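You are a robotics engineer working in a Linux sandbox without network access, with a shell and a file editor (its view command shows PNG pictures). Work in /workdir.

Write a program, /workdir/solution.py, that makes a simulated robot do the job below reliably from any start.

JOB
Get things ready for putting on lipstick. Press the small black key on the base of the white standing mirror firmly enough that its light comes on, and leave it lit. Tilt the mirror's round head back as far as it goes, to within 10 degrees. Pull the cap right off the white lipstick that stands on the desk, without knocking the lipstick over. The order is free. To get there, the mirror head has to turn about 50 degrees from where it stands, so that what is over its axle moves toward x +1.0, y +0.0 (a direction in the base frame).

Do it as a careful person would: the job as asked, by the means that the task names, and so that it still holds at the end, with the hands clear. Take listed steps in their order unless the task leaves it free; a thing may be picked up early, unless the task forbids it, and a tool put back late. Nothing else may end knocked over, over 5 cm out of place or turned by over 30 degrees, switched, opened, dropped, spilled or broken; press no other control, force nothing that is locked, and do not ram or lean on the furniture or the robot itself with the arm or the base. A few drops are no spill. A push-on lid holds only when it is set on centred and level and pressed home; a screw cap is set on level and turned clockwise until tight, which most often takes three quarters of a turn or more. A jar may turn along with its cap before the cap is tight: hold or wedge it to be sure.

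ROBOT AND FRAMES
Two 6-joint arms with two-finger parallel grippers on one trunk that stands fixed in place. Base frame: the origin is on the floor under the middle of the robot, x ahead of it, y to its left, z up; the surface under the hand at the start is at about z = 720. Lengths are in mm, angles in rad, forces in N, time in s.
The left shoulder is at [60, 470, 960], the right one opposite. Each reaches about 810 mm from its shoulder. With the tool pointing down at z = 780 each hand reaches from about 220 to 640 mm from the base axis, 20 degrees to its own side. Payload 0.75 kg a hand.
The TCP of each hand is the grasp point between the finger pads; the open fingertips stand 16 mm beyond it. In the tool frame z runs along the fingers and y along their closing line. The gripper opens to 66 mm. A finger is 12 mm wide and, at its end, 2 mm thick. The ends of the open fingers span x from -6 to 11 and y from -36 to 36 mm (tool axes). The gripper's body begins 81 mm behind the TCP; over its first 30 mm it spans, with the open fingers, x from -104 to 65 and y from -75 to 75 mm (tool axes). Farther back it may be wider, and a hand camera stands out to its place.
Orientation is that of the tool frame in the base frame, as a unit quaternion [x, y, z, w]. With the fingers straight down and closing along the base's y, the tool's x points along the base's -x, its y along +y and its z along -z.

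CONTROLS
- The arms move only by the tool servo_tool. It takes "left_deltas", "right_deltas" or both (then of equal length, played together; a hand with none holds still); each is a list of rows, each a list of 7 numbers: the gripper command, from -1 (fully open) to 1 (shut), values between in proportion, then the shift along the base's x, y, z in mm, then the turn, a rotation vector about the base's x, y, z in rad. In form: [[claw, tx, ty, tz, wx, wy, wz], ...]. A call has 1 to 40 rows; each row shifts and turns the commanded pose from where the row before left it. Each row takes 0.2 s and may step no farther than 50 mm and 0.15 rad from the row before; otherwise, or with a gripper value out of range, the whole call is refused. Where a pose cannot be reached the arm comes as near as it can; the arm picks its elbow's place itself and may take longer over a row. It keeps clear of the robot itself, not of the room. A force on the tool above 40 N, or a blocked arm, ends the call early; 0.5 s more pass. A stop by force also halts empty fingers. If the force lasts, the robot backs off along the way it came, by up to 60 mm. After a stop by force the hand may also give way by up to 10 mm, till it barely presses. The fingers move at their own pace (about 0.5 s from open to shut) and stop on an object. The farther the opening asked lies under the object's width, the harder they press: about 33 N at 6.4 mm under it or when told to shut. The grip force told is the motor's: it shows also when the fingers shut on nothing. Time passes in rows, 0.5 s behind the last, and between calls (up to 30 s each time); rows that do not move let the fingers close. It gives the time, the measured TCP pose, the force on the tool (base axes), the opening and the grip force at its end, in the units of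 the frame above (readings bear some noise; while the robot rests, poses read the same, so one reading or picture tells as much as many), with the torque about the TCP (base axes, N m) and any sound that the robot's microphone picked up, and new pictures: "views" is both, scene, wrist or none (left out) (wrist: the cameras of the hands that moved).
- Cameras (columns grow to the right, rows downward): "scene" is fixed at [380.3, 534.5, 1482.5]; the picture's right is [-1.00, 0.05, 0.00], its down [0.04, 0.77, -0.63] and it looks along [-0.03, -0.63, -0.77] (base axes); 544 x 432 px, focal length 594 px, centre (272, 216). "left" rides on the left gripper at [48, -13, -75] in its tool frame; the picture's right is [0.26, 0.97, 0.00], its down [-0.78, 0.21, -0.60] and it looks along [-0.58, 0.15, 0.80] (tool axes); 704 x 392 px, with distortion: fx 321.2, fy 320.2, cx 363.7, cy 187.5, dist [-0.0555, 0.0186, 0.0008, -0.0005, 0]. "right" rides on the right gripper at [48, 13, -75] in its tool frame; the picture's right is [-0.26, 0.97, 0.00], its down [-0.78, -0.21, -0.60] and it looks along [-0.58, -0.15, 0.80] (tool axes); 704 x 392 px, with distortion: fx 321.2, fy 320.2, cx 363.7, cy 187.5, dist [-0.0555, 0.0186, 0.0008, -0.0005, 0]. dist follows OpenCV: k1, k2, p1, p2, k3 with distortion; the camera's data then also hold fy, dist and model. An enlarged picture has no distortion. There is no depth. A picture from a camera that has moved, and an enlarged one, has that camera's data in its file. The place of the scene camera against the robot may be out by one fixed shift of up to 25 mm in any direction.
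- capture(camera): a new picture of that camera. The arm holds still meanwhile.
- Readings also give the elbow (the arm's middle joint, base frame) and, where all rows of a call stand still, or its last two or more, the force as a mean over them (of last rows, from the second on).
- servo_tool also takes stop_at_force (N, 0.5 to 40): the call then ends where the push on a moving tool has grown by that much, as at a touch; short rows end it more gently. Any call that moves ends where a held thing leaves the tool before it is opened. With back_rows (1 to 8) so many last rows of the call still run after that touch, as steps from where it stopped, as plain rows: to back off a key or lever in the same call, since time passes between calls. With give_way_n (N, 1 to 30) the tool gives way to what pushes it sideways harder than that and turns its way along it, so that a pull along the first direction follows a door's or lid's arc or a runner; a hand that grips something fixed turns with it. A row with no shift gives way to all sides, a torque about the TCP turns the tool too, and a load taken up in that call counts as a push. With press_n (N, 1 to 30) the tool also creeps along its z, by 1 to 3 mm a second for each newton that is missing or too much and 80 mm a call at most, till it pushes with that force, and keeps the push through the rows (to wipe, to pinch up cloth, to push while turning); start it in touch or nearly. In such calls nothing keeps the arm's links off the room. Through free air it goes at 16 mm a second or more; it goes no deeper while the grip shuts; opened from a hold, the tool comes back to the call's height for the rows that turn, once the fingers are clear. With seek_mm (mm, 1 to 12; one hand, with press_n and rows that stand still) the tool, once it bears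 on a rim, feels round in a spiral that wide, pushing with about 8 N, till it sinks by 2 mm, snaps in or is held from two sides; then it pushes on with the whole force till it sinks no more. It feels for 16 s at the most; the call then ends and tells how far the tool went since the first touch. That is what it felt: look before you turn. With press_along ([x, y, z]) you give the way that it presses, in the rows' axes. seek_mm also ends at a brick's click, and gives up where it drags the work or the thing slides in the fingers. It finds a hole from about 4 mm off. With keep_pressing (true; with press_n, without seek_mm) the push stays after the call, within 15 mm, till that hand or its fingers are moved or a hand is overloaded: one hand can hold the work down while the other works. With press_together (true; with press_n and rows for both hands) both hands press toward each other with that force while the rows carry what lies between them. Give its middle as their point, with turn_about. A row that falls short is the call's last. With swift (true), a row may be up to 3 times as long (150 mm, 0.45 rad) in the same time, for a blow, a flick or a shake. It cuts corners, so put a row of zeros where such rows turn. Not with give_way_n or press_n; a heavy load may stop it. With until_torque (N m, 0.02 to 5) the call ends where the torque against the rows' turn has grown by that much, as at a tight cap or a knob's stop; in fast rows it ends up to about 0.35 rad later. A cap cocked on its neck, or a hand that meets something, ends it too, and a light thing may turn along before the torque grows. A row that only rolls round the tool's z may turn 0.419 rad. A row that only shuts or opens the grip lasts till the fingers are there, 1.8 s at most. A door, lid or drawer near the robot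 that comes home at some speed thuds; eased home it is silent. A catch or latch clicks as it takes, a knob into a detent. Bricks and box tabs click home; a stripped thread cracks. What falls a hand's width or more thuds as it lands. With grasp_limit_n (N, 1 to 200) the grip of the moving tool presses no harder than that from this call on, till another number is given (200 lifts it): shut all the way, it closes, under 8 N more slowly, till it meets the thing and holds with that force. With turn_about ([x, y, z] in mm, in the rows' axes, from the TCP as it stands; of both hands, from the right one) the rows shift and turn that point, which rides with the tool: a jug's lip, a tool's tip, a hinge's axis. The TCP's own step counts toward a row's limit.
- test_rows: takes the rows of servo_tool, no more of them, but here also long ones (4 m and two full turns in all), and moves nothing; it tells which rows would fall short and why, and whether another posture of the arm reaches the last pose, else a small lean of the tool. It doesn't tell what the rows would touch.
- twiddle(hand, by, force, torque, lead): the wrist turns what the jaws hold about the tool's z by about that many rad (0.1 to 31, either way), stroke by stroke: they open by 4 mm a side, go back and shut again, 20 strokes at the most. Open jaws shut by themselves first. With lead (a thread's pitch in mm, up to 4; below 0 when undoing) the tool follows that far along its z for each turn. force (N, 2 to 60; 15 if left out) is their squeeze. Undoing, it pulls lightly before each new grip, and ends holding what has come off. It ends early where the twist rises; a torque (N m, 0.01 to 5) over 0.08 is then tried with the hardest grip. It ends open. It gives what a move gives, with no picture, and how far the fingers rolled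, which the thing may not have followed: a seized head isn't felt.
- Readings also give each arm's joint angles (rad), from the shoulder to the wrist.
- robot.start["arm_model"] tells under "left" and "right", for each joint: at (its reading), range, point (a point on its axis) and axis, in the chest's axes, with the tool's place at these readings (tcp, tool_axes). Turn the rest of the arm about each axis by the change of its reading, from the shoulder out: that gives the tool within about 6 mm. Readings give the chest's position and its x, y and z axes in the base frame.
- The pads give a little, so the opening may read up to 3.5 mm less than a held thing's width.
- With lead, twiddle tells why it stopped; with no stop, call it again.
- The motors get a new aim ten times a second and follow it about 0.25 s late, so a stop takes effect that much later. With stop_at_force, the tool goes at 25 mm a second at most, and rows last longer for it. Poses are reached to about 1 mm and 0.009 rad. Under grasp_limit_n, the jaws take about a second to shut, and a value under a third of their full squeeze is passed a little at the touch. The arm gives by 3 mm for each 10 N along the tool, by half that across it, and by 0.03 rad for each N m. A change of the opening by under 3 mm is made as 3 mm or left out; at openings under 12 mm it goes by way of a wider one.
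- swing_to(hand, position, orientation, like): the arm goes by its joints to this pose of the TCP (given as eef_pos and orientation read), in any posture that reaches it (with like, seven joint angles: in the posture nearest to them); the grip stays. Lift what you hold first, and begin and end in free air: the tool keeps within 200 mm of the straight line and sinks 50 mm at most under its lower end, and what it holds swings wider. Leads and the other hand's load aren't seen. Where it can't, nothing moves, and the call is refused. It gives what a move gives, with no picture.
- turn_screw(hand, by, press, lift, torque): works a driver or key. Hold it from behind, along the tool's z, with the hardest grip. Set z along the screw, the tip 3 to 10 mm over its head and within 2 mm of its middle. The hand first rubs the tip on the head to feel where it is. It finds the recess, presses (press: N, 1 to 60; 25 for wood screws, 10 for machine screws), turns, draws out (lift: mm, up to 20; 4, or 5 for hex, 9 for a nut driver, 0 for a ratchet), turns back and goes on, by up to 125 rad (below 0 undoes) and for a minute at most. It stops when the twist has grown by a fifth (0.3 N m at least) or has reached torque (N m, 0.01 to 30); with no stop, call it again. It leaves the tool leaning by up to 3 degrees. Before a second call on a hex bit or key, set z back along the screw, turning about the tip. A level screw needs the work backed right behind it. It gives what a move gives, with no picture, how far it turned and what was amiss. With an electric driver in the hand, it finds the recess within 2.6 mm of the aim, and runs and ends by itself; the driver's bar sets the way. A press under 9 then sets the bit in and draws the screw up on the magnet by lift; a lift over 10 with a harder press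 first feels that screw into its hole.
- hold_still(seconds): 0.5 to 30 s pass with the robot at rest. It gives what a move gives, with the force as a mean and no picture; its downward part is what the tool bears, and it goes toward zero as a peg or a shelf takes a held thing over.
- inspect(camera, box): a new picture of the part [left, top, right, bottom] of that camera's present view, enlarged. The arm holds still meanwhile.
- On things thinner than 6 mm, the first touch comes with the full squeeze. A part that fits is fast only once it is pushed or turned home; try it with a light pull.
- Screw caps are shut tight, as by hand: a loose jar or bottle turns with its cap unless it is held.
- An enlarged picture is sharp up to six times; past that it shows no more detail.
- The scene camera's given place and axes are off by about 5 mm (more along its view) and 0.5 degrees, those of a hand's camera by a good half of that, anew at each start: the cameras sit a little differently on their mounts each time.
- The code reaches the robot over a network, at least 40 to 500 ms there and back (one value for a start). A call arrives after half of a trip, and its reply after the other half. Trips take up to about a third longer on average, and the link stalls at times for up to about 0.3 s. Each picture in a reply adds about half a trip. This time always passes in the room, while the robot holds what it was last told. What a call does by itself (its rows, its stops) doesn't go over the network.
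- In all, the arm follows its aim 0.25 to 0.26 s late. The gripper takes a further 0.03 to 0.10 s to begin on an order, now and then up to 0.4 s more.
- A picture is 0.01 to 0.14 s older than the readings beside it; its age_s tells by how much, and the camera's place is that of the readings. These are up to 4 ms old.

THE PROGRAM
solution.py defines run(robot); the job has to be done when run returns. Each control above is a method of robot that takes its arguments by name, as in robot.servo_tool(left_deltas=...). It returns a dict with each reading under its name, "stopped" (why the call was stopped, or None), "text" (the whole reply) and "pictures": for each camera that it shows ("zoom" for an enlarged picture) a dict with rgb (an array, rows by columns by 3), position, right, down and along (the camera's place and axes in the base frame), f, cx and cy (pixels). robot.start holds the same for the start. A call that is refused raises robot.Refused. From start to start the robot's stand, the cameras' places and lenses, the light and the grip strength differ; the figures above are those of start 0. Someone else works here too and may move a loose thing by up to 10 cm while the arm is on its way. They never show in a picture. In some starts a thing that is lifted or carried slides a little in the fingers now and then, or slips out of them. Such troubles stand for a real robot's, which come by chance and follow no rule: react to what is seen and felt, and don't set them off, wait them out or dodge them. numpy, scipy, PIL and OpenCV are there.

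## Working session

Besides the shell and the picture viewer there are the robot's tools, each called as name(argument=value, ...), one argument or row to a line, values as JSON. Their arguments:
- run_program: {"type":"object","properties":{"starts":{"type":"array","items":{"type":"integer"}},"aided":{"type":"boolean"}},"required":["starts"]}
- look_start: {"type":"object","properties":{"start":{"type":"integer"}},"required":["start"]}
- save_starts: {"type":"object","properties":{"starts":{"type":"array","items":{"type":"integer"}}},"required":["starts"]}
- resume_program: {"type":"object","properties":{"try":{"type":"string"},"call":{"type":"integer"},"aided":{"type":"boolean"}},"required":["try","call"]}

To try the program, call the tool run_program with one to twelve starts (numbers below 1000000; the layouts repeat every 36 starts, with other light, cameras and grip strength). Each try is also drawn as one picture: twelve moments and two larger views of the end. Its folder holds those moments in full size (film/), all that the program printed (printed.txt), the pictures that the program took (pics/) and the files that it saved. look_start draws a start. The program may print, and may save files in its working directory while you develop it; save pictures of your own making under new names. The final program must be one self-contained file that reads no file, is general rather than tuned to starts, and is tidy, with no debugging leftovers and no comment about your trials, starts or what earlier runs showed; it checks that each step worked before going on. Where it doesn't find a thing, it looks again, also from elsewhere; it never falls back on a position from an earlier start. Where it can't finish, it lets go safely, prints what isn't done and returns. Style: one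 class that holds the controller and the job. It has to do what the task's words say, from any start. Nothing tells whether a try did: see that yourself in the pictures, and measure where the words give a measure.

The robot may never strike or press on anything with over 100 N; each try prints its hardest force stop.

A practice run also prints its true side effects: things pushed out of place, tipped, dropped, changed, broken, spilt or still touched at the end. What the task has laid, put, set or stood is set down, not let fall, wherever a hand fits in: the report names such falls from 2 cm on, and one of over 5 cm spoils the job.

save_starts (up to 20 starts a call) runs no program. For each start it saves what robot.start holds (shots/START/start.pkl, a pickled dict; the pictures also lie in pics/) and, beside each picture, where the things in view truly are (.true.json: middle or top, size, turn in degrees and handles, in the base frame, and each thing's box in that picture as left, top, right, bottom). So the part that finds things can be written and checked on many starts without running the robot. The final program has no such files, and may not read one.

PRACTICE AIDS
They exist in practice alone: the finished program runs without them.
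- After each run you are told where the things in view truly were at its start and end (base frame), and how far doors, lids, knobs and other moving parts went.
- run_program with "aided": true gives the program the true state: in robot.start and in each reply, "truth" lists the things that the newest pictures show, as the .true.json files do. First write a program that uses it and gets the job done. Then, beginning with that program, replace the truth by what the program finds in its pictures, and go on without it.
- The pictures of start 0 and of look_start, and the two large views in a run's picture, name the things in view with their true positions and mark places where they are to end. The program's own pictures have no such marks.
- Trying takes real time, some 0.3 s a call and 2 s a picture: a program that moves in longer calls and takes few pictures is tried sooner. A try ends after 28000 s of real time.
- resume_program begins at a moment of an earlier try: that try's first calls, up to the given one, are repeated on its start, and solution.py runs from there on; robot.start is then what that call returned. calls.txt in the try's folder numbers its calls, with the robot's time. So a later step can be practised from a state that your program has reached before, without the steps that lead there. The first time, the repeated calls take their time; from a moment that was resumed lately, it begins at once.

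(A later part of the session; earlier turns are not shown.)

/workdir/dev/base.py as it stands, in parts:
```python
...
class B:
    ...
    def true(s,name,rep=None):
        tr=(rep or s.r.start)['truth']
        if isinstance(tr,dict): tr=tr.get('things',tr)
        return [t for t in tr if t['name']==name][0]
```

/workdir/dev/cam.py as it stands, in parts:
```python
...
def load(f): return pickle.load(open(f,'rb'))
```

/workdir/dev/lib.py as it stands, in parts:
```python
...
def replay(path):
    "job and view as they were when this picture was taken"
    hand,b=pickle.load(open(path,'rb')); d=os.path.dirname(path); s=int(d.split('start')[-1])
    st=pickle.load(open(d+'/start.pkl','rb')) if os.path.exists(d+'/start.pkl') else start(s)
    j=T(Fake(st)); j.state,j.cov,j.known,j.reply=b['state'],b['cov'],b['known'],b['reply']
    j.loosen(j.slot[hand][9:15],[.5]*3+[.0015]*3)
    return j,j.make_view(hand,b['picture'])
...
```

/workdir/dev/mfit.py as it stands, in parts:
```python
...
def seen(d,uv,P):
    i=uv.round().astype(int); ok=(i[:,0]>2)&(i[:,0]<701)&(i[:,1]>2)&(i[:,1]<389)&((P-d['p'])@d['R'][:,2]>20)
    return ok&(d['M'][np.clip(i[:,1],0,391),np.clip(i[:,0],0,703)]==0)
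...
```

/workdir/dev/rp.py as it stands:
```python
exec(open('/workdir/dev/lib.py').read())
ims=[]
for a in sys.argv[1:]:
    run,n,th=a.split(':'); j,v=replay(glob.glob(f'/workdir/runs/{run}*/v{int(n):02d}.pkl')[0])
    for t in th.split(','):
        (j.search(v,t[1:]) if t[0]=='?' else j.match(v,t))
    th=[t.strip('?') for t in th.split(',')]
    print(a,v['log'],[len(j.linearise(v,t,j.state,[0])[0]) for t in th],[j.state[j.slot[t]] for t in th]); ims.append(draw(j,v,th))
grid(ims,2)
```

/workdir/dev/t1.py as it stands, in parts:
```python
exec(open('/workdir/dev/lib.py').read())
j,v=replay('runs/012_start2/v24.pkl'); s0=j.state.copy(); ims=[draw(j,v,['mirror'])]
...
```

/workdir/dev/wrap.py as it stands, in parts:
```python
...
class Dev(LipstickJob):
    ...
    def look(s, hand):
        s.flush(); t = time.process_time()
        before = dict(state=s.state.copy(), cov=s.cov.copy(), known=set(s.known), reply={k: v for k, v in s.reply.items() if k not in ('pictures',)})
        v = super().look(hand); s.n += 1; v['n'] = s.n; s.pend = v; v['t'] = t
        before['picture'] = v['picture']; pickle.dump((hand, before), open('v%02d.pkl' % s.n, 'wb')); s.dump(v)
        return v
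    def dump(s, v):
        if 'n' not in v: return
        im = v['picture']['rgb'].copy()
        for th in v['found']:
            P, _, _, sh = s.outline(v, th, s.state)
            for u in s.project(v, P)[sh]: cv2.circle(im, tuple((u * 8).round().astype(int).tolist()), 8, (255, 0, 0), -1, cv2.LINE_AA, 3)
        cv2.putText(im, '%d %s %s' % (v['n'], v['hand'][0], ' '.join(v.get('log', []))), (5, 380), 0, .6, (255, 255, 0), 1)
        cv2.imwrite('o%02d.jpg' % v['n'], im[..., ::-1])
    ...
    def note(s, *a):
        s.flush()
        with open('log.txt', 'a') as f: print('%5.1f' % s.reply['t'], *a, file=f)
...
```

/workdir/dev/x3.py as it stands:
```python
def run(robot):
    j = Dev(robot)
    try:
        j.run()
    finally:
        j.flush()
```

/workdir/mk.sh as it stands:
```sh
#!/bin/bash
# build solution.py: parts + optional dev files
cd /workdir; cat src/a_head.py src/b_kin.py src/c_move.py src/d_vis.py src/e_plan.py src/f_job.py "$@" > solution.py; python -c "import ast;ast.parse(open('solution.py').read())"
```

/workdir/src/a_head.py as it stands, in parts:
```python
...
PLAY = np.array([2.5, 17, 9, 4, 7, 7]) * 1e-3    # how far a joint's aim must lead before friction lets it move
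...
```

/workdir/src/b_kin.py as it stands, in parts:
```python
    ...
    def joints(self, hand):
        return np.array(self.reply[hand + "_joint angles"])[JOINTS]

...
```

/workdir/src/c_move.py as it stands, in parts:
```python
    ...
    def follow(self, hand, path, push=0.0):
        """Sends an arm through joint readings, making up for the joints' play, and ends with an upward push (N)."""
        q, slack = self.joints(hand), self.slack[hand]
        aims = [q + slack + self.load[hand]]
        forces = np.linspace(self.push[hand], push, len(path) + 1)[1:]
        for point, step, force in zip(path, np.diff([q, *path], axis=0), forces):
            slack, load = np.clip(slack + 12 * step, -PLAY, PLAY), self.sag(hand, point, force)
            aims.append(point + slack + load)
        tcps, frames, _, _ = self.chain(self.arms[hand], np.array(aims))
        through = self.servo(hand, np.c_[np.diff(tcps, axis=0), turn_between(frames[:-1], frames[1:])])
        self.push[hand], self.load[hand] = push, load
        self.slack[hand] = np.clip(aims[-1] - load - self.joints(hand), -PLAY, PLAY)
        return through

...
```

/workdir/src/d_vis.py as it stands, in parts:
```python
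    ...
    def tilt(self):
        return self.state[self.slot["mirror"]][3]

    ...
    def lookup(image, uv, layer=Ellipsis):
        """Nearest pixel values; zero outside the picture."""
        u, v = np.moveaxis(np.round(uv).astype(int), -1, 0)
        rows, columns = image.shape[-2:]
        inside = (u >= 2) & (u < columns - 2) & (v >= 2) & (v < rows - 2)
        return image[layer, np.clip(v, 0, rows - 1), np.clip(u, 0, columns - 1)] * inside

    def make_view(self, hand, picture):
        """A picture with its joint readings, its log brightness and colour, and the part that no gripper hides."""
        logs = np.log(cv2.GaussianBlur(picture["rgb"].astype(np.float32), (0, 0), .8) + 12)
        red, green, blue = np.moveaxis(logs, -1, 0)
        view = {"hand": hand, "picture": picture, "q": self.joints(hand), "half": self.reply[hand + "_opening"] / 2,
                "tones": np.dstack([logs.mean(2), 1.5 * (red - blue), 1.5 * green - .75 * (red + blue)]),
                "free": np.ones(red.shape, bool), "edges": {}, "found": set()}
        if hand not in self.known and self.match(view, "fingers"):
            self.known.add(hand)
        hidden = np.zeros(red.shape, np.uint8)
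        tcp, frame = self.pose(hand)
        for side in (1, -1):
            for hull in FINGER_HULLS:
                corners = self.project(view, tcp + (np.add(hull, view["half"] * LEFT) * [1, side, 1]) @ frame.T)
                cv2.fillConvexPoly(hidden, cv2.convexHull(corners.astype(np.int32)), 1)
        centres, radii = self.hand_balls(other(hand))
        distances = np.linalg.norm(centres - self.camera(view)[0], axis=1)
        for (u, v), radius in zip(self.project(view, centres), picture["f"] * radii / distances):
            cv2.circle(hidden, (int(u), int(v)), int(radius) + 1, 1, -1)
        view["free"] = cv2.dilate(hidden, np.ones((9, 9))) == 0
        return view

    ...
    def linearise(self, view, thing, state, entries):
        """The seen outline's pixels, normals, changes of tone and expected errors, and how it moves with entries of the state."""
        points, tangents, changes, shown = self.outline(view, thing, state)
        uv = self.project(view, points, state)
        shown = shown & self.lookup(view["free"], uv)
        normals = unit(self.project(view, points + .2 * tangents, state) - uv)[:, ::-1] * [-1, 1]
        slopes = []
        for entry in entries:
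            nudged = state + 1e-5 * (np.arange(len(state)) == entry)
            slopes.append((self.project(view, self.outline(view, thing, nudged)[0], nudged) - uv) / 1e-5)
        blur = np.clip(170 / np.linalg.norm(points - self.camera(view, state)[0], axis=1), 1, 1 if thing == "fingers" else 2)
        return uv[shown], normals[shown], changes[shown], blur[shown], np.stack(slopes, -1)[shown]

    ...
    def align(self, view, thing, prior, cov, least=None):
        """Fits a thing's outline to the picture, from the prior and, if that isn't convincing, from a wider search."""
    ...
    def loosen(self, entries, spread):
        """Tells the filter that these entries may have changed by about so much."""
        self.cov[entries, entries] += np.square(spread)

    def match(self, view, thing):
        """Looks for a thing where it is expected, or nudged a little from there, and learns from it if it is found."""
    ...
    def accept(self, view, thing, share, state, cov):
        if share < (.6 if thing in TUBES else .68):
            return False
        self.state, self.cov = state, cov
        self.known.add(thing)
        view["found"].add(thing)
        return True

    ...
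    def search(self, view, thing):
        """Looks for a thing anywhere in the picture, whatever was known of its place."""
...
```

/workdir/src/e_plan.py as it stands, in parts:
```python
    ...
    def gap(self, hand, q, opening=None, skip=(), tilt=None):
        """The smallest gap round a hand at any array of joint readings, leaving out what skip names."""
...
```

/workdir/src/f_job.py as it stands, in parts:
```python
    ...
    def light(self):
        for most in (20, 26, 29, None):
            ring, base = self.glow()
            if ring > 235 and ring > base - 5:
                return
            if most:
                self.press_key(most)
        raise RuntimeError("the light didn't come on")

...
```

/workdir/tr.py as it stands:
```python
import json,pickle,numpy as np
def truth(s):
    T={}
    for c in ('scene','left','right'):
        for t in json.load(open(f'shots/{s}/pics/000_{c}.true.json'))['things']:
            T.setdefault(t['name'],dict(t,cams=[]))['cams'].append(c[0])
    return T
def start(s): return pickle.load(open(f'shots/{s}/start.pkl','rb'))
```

View /workdir/start0/pics/000_scene.png

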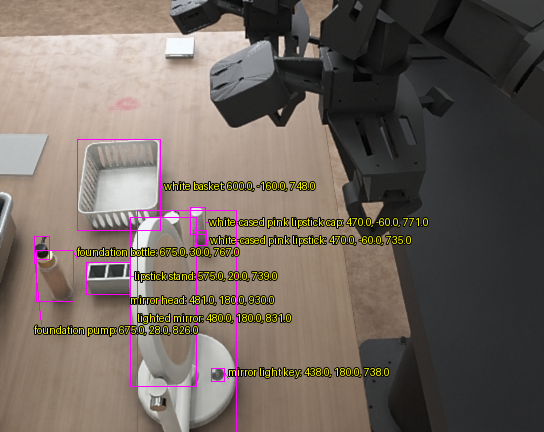

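```bash
cd /workdir && cut -c1-170 runs/013_start5/log.txt; cat runs/013_start5/printed.txt | cut -c1-300 | head -30
```

```text
  7.1 v01 l mirr 0.76 | M [435.9 204.3   2.4   7.3] L [0. 0. 0.] d 718.2
 12.0 v02 l mirr 0.85 | M [436.4 196.9   1.3   9.9] L [0. 0. 0.] d 724.7
 16.6 v03 l mirr 0.87 | M [442.7 195.9   1.9   9.9] L [0. 0. 0.] d 723.8
 20.3 v04 l mirr 0.95 | M [443.8 196.    1.4   9.9] L [0. 0. 0.] d 718.1
 23.3 v05 l mirr 0.91 | M [443.8 195.6   1.3   9.9] L [0. 0. 0.] d 718.7
 23.3 glow [147.3 230.3]
 26.2 v06 l mirr 0.85 | M [444.5 194.8   0.9   9.9] L [0. 0. 0.] d 716.6
 28.9 grip l 0.0 25.6 [369.9 197.6 756.7]
 30.7 settle l 1.3 -> 1.3 in 0 tip [401.7 194.8 742.9] push 0.0 F [-7.9, 6.7, 7.8] [0.16, -0.29, 0.31]
 30.7 v07 l mirr 0.90 | M [444.4 194.8   1.    9.9] L [0. 0. 0.] d 716.8
 32.6 settle l 0.6 -> 0.6 in 0 tip [403.  193.9 737. ] push 0.0 F [-5.7, 8.3, 8.1] [-0.24, 0.45, -0.09]
 33.8 REPLY None ['heard: click, click']
 33.8 push l -2 [403.4 193.3 735.2] [0.6, 4.3, 10.0]
 33.8 settle l 1.9 -> 1.9 in 0 tip [403.4 193.3 735.2] push -2 F [0.6, 4.3, 10.0] [-0.17, 0.28, -0.24]
 42.7 v08 l mirr 0.77 | M [443.3 195.6   1.2   9.9] L [0. 0. 0.] d 716.9
 42.7 glow [254.7 219.5]
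 48.1 v09 r stic 0.92 | M [443.3 195.6   1.2   9.9] L [400.9 -68.8   0. ] d 717.1
 50.9 v10 r stic 0.96 mirr 0.00 | M [443.3 195.6   1.2   9.9] L [411.2 -68.9   0. ] d 717.1
 54.3 v11 r stic 0.84 mirr 0.92 | M [443.3 195.3   1.3   9.9] L [439.3 -45.    0.1] d 717.1
 57.9 v12 r stic 0.75 mirr 0.00 | M [443.3 195.3   1.3   9.9] L [439.4 -44.8   0.1] d 717.2
 66.1 v13 l stic 0.86 mirr 0.00 | M [443.5 195.2   1.4   9.9] L [440.1 -44.5   0.1] d 717.2
 68.7 v14 l stic 0.74 mirr 0.00 | M [443.4 194.5   1.2   9.9] L [439.4 -45.2   0.1] d 717.3
 68.7 plan_grasps [ 75  35 -35  42]
 80.1 v15 r stic 0.81 | M [443.4 194.5   1.2   9.9] L [439.4 -45.2   0.1] d 717.4
 86.0 v16 r stic 0.86 | M [443.4 194.6   1.2   9.9] L [439.4 -45.2   0.1] d 717.4
 89.8 settle r 5.3 -> 0.8 in 1 tip [439.7 -43.4 722.5] push 0.0 F [5.7, 3.7, -3.6] [-0.37, -0.04, -0.24]
 89.8 v17 r stic 0.88 | M [443.4 194.6   1.2   9.9] L [439.4 -45.2   0.1] d 717.3
 89.8 settle r 1.4 -> 1.4 in 0 tip [438.6 -43.2 722. ] push 0.0 F [5.7, 3.7, -3.6] [-0.37, -0.04, -0.24]
 93.5 grip r 17.1 32.8 [436.7 -42.8 721.5]
 95.1 settle r 1.0 -> 1.0 in 0 tip [436.4 -42.9 721. ] push -6 F [-4.0, -3.6, 9.7] [0.61, 0.11, 0.06]
 99.4 v18 l stic 0.87 | M [443.4 194.6   1.2   9.9] L [437.5 -43.6  -0.1] d 717.2
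103.5 v19 l stic 0.86 | M [443.5 194.5   1.2   9.9] L [437.9 -43.8  -0.1] d 717.2
110.9 settle l 3.8 -> 2.9 in 5 tip [434.8 -44.2 772.6] push 0.0 F [5.2, -13.0, -5.8] [0.25, -0.07, 0.4]
110.9 v20 l stic 0.92 | M [443.5 194.6   1.2   9.9] L [438.3 -43.9  -0.2] d 717.3
112.4 settle l 3.6 -> 1.2 in 1 tip [438.3 -43.9 774.9] push 0.0 F [-7.5, 11.3, 3.4] [0.1, -0.12, 0.09]
115.5 grip l 17.5 33.2 [438.7 -45.1 776.2]
116.5 push l 2 [439.3 -44.8 776.3] [-3.3, 4.1, -5.3]
117.4 REPLY None ['heard: pop']
117.4 push l 4 [440.1 -46.1 779.5] [7.9, -12.8, -11.0]
122.3 REPLY stopped in row 1 (left hand): the held thing left the tool; the commanded pose is now the measured one []
122.3 CLEAR
152.0 v21 r stic 0.77 mirr 0.00 | M [443.8 194.2   1.1   9.9] L [438.2 -42.8   0.1] d 717.4
156.1 v22 r stic 0.76 mirr 0.88 | M [444.2 193.8   1.    9.9] L [439.6 -41.9   0.5] d 717.6
159.7 v23 r stic 0.78 mirr 0.00 | M [444.3 193.7   1.    9.9] L [439.4 -41.5   0.5] d 717.6
168.0 v24 l stic 0.81 mirr 0.00 | M [445.2 192.2   0.7   9.9] L [439.2 -43.    0.6] d 717.9
170.9 v25 l stic 0.83 mirr 0.00 | M [445.6 192.2   0.7   9.9] L [439.8 -43.1   0.6] d 717.7
170.9 plan_grasps [ 65  35 -35  36]
181.3 v26 r stic 0.70 | M [445.6 192.3   0.7   9.9] L [439.7 -43.    0.6] d 717.7
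185.2 v27 r stic 0.72 | M [445.6 192.3   0.7   9.9] L [439.7 -43.    0.6] d 717.6
192.9 settle r 3.3 -> 2.3 in 5 tip [439.8 -42.9 725.3] push 0.0 F [6.9, 7.7, -13.3] [0.38, -0.03, 0.02]
192.9 v28 r stic 0.81 | M [445.6 192.3   0.7   9.9] L [439.7 -43.    0.6] d 717.6
198.8 settle r 2.9 -> 3.3 in 5 tip [439.6 -39.5 725.3] push 0.0 F [3.6, 4.5, -2.6] [-0.12, 0.06, -0.08]
201.9 grip r 16.7 33.0 [439.2 -39.  725.7]
203.5 settle r 1.0 -> 1.0 in 0 tip [439.5 -39.7 724.5] push -6 F [-2.3, -0.9, 13.0] [-0.26, 0.1, -0.14]
208.2 v29 l stic 0.92 | M [445.3 192.5   0.7   9.9] L [440.5 -40.9   1. ] d 717.5
214.2 v30 l stic 0.88 | M [445.2 192.6   0.7   9.9] L [440.7 -40.9   1. ] d 717.6
221.8 settle l 1.8 -> 3.0 in 5 tip [442.1 -41.7 772.9] push 0.0 F [6.6, -12.5, -11.1] [-0.1, 0.35, -0.32]
221.8 v31 l stic 0.79 | M [445.3 192.5   0.7   9.9] L [441.1 -41.1   0.9] d 717.6
225.5 settle l 3.4 -> 0.9 in 3 tip [443.  -43.2 776.4] push 0.0 F [4.6, -7.0, -0.5] [-0.04, 0.19, 0.0]
228.5 grip l 17.5 32.5 [442.7 -43.8 777.8]
229.4 push l 2 [443.4 -42.9 777.2] [5.8, -11.7, -12.0]
230.4 push l 4 [444.  -43.9 780.1] [5.8, -6.7, -11.2]
231.4 push l 6 [444.5 -43.9 784.4] [1.0, -3.1, -10.9]
247.5 settle l 7.8 -> 1.6 in 2 tip [389.3  -6.6 755.2] push 0.0 F [-6.2, 11.0, 9.9] [0.04, 0.46, -0.12]
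248.9 settle l 0.9 -> 0.9 in 0 tip [389.9  -7.2 747.9] push 0.0 F [-5.1, 10.6, 9.5] [0.09, 0.48, -0.17]
272.7 v32 r stic 0.76 cap 0.90 | M [445.4 192.6   0.7   9.9] L [438.4 -39.2   1.1] d 717.7
279.8 v33 l mirr 0.77 | M [445.4 192.4   0.9   9.9] L [439.4 -39.2   1.4] d 717.8
283.4 v34 l mirr 0.68 | M [445.4 192.5   0.9   9.9] L [439.3 -39.1   1.4] d 718.0
283.4 plan_tilt ('left', (1, 56, 35))
290.5 v35 l mirr 0.70 | M [446.1 192.    0.7   9.9] L [439.4 -39.7   1.4] d 717.3
295.2 v36 l mirr 0.77 | M [446.1 191.9   0.6   9.9] L [439.3 -39.8   1.4] d 717.1
300.8 settle l 2.6 -> 0.3 in 3 tip [451.1 255.8 960.9] push 0.0 F [-14.8, 1.6, -0.7] [-0.27, 0.21, -0.3]
303.9 grip l 17.9 32.9 [452.1 256.6 960.2]
305.5 settle l 1.0 -> 1.0 in 0 tip [456.3 255.9 958.8] push 0.0 F [-16.3, -0.1, -0.5] [-0.06, -0.7, 0.59]
307.1 settle l 0.8 -> 0.8 in 0 tip [461.  255.9 957.2] push 0.0 F [-17.7, -0.5, 0.4] [0.23, -0.77, 0.37]
308.8 settle l 0.8 -> 0.8 in 0 tip [465.4 256.5 954.7] push 0.0 F [-18.7, -0.4, 0.1] [0.33, -0.73, 0.36]
310.4 settle l 1.6 -> 1.6 in 0 tip [470.  256.5 951. ] push 0.0 F [-20.0, -0.3, 1.1] [0.38, -0.71, 0.36]
312.0 settle l 0.9 -> 0.9 in 0 tip [473.1 256.1 948. ] push 0.0 F [-21.3, -0.3, 0.2] [0.3, -0.73, 0.3]
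313.5 settle l 1.1 -> 1.1 in 0 tip [474.8 256.7 943.4] push 0.0 F [-22.6, 0.8, -0.5] [0.44, -0.74, 0.43]
323.2 v37 l mirr 0.66 mirr 0.66 | M [446.1 191.9   0.6  60. ] L [439.3 -39.8   1.4] d 717.1
328.3 v38 l mirr 0.83 | M [444.4 192.9  -0.6  60. ] L [439.3 -39.7   1.3] d 717.2
331.4 v39 l mirr 0.69 | M [444.1 192.9  -0.7  60.1] L [439.3 -39.7   1.3] d 717.1
334.8 v40 l mirr 0.84 | M [444.  193.   -0.7  60. ] L [439.3 -39.7   1.3] d 717.1
334.8 CLEAR
cap a grip slipped while the cap was pulled
```

```bash
cd /workdir && python dev/rp.py 013_start5:34:mirror 013_start5:35:mirror 013_start5:37:mirror 013_start5:39:mirror 013_start5:32:stick,cap 013_start5:26:stick
```

```text
013_start5:34:mirror ['mirr 0.68'] [132] [array([445.4, 192.5,   0. ,   0.2])]
013_start5:35:mirror ['mirr 0.00'] [29] [array([445.4, 192.5,   0. ,   0.2])]
013_start5:37:mirror ['mirr 0.67'] [174] [array([446.1, 191.9,   0. ,   1. ])]
013_start5:39:mirror ['mirr 0.69'] [178] [array([444.1, 192.9,  -0. ,   1. ])]
013_start5:32:stick,cap ['stic 0.76', 'cap 0.90'] [37, 50] [array([438.4, -39.2,   1.1,   0. ,  -0. ]), array([386.5,  -5.5,  -0. ,   0. ,  -0. ])]
013_start5:26:stick ['stic 0.70'] [64] [array([439.7, -43. ,   0.6,   0. ,  -0. ])]
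```

View /workdir/v/a.png

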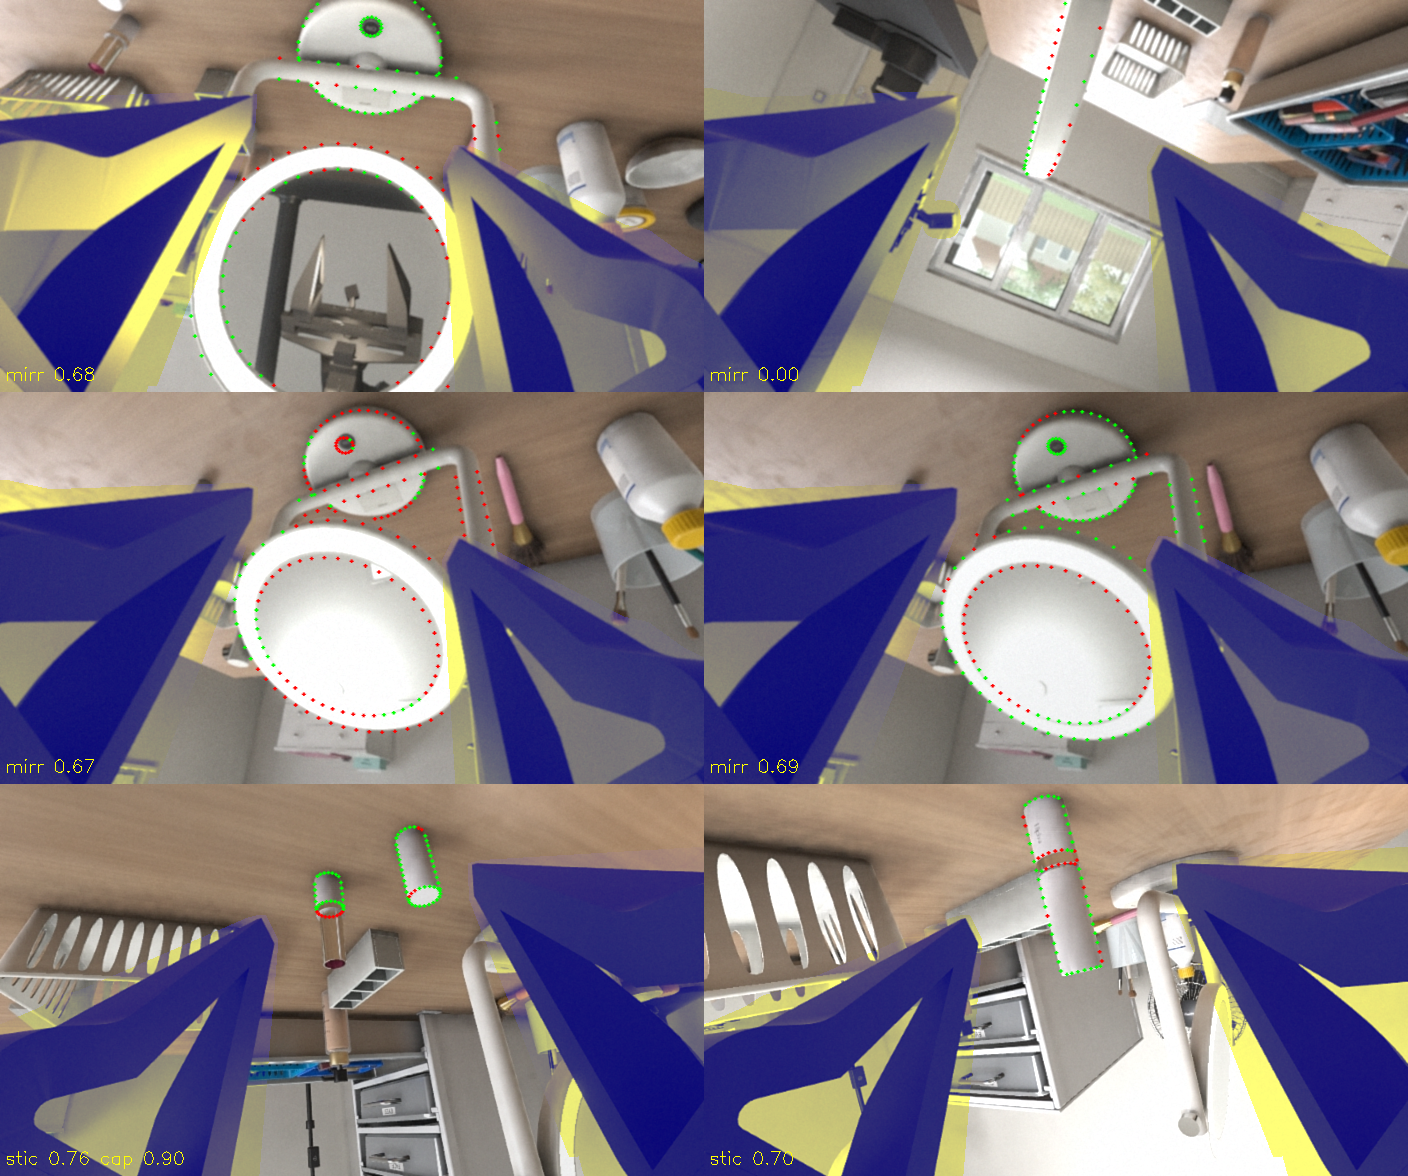

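```bash
cd /workdir && cp -r src src_v1 && python - <<'E'
import re
def sub(f,a,b):
    s=open(f).read(); assert s.count(a)==1,(f,a,s.count(a)); open(f,'w').write(s.replace(a,b))
sub('src/d_vis.py','''"free": np.ones(red.shape, bool), "edges": {}, "found": set()}''','''"glare": cv2.dilate(np.uint8(picture["rgb"].min(2) > 245), np.ones((9, 9))),
                "free": np.ones(red.shape, bool), "edges": {}, "found": set()}''')
sub('src/d_vis.py','''        return uv[shown], normals[shown]''','''        blur = np.maximum(blur, 2 * self.lookup(view["glare"], uv))
        return uv[shown], normals[shown]''')
sub('src/f_job.py','if ring > 235 and ring > base - 5:','if ring > .93 * base:')
sub('src/c_move.py','''        self.push[hand], self.load[hand] = push, load
        self.slack[hand] = np.clip(aims[-1] - load - self.joints(hand), -PLAY, PLAY)
''','''        self.push[hand], self.load[hand] = push * through, load * through
        self.slack[hand] = np.clip(aims[-1] - load - self.joints(hand), -PLAY, PLAY) * through
''')
E
cat > dev/shares.py <<'E'
exec(open('/workdir/dev/lib.py').read())
import re
for d in sorted(glob.glob('/workdir/runs/'+sys.argv[1]+'*')):
    out=[]
    for l in open(d+'/log.txt'):
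        m=re.search(r'v(\d\d) (.) mirr (\d\.\d\d)',l)
        if m and int(m[1])>7:
            j,v=replay(f'{d}/v{m[1]}.pkl'); j.accept(v,'mirror',*j.align(v,'mirror',j.state,j.cov,least=14)) if j.gap(v['hand'],j.joints(v['hand']))<70 else j.match(v,'mirror')
            out.append(f"{m[1]}:{m[3]}>{v['log'][-1][5:]}({np.degrees(j.tilt()):.0f})")
    print(d[-10:],' '.join(out))
E
python dev/shares.py 013
```

```text
013_start0 08:0.90>0.90(10) 09:0.82>0.82(10) 10:0.84>0.88(10) 11:0.97>0.97(10) 12:0.88>0.88(10) 13:0.86>0.84(10) 14:0.88>0.88(10) 15:0.89>0.89(10) 29:0.81>0.81(10) 30:0.76>0.76(10) 31:0.96>0.96(10) 32:0.93>0.93(10) 33:0.76>0.76(59) 34:0.88>0.88(59)
013_start3 08:0.86>0.86(10) 22:0.82>0.89(10) 23:0.84>0.91(10) 24:0.93>0.96(10) 25:0.97>1.00(10) 26:0.73>0.78(60) 27:0.89>0.94(60)
013_start4 08:0.88>0.94(10) 22:0.79>0.86(10) 23:0.67>0.84(10) 24:0.79>0.86(9) 25:0.78>0.89(9) 26:0.88>0.88(9) 27:0.81>0.81(9) 28:0.73>0.79(57) 29:0.86>0.88(57)
013_start5 08:0.77>0.91(10) 33:0.77>0.86(10) 34:0.68>0.87(8) 35:0.70>0.83(10) 36:0.77>0.90(10) 37:0.66>0.84(60) 38:0.83>0.89(60) 39:0.69>0.71(60) 40:0.84>0.86(60)
013_start7 08:0.76>0.88(10) 22:0.81>0.86(10) 23:0.87>0.89(10) 24:0.82>0.90(10) 25:0.83>0.93(10) 26:0.83>0.86(56) 27:0.96>0.96(56)
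013_start8 08:0.90>0.96(10) 22:0.81>0.91(10) 23:0.88>0.91(10) 24:0.96>0.96(10) 25:0.89>0.93(10) 26:0.78>0.80(58) 27:0.96>0.97(58)
```

```bash
cd /workdir && cat tr.py && python -c "
import json;d=json.load(open('shots/0/pics/000_scene.true.json'));print(str(d)[:900])"; python - <<'E'
import pickle
s=pickle.load(open('/workdir/runs/013_start5/start.pkl','rb')); print(list(s.keys())); print(str(s['truth'])[:500])
E
```

```text
import json,pickle,numpy as np
def truth(s):
    T={}
    for c in ('scene','left','right'):
        for t in json.load(open(f'shots/{s}/pics/000_{c}.true.json'))['things']:
            T.setdefault(t['name'],dict(t,cams=[]))['cams'].append(c[0])
    return T
def start(s): return pickle.load(open(f'shots/{s}/start.pkl','rb'))
{'time_s': 0.0, 'things': [{'name': 'mirror light key', 'centre': [438.0, 180.0, 738.0], 'handles': [[438.0, 180.0, 739.0]], 'moves': 'slides', 'axis': [0.0, 0.0, -1.0], 'now': -0.0, 'shut_open': [0.0, 2.0], 'box': [211, 368, 224, 381]}, {'name': 'mirror head', 'centre': [481.0, 180.0, 930.0], 'moves': 'turns', 'axis': [0.0, 1.0, 0.0], 'pivot': [480.0, 180.0, 930.0], 'now': 10.0, 'shut_open': [-10.0, 60.0], 'box': [130, 217, 196, 386]}, {'name': 'white-cased pink lipstick', 'centre': [470.0, -60.0, 735.0], 'size': [18.0, 18.0, 29.0], 'yaw': 0.0, 'tilt': 0, 'foot_top_z': [720.0, 749.0], 'box': [193, 230, 206, 245]}, {'name': 'white-cased pink lipstick cap', 'centre': [470.0, -60.0, 771.0], 'size': [18.0, 18.0, 44.0], 'yaw': 0.0, 'tilt': 0, 'foot_top_z': [749.0, 793.0], 'box': [190, 207, 205, 234]}, {'name': 'lighted mirror', 'centre': [480.0, 180.0, 831.0], 'size': [242.0, 132.0, 222.0], 
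['stopped', 'text', 't', 'left_eef_pos', 'left_orientation', 'left_ft_force', 'left_wrist_torque', 'left_opening', 'left_gripper_force', 'left_joint angles', 'left_elbow', 'right_eef_pos', 'right_orientation', 'right_ft_force', 'right_wrist_torque', 'right_opening', 'right_gripper_force', 'right_joint angles', 'right_elbow', 'chest position', 'chest axes', 'truth', 'pictures', 'arm_model']
[{'name': 'mirror light key', 'centre': [388.0, 180.0, 738.0], 'handles': [[388.0, 180.0, 739.0]], 'moves': 'slides', 'axis': [0.0, 0.0, -1.0], 'now': -0.0, 'shut_open': [0.0, 2.0]}, {'name': 'mirror head', 'centre': [431.0, 180.0, 930.0], 'moves': 'turns', 'axis': [0.0, 1.0, 0.0], 'pivot': [430.0, 180.0, 930.0], 'now': 10.0, 'shut_open': [-10.0, 60.0]}, {'name': 'white-cased pink lipstick', 'centre': [420.0, -60.0, 735.0], 'size': [18.0, 18.0, 29.0], 'yaw': 0.0, 'tilt': 0, 'foot_top_z': [720.0,
```

```bash
cd /workdir && python - <<'E'
s=open('dev/wrap.py').read()
s=s.replace('''        v = super().look(hand); s.n += 1;''','''        cap = s.robot.capture(camera=hand); s.truth(cap.get('truth'))
        s.loosen(s.slot[hand][9:15], [.5] * 3 + [.0015] * 3); v = s.make_view(hand, cap['pictures'][hand]); s.n += 1;''')
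s=s.replace('''    def dump(s, v):''','''    def truth(s, things):
        if not hasattr(s, 'seen'): s.seen = {t['name']: np.array(t['centre']) for t in s.robot.start.get('truth') or []}
        for t in things or []:
            c = np.array(t['centre']); o = s.seen.setdefault(t['name'], c)
            if np.linalg.norm(c - o) > 4: s.note('MOVED', t['name'], o, '->', c, t.get('yaw'), t.get('tilt')); s.seen[t['name']] = c
    def dump(s, v):''')
open('dev/wrap.py','w').write(s)
E
./mk.sh dev/wrap.py dev/x3.py
```

```text
(no output)
```

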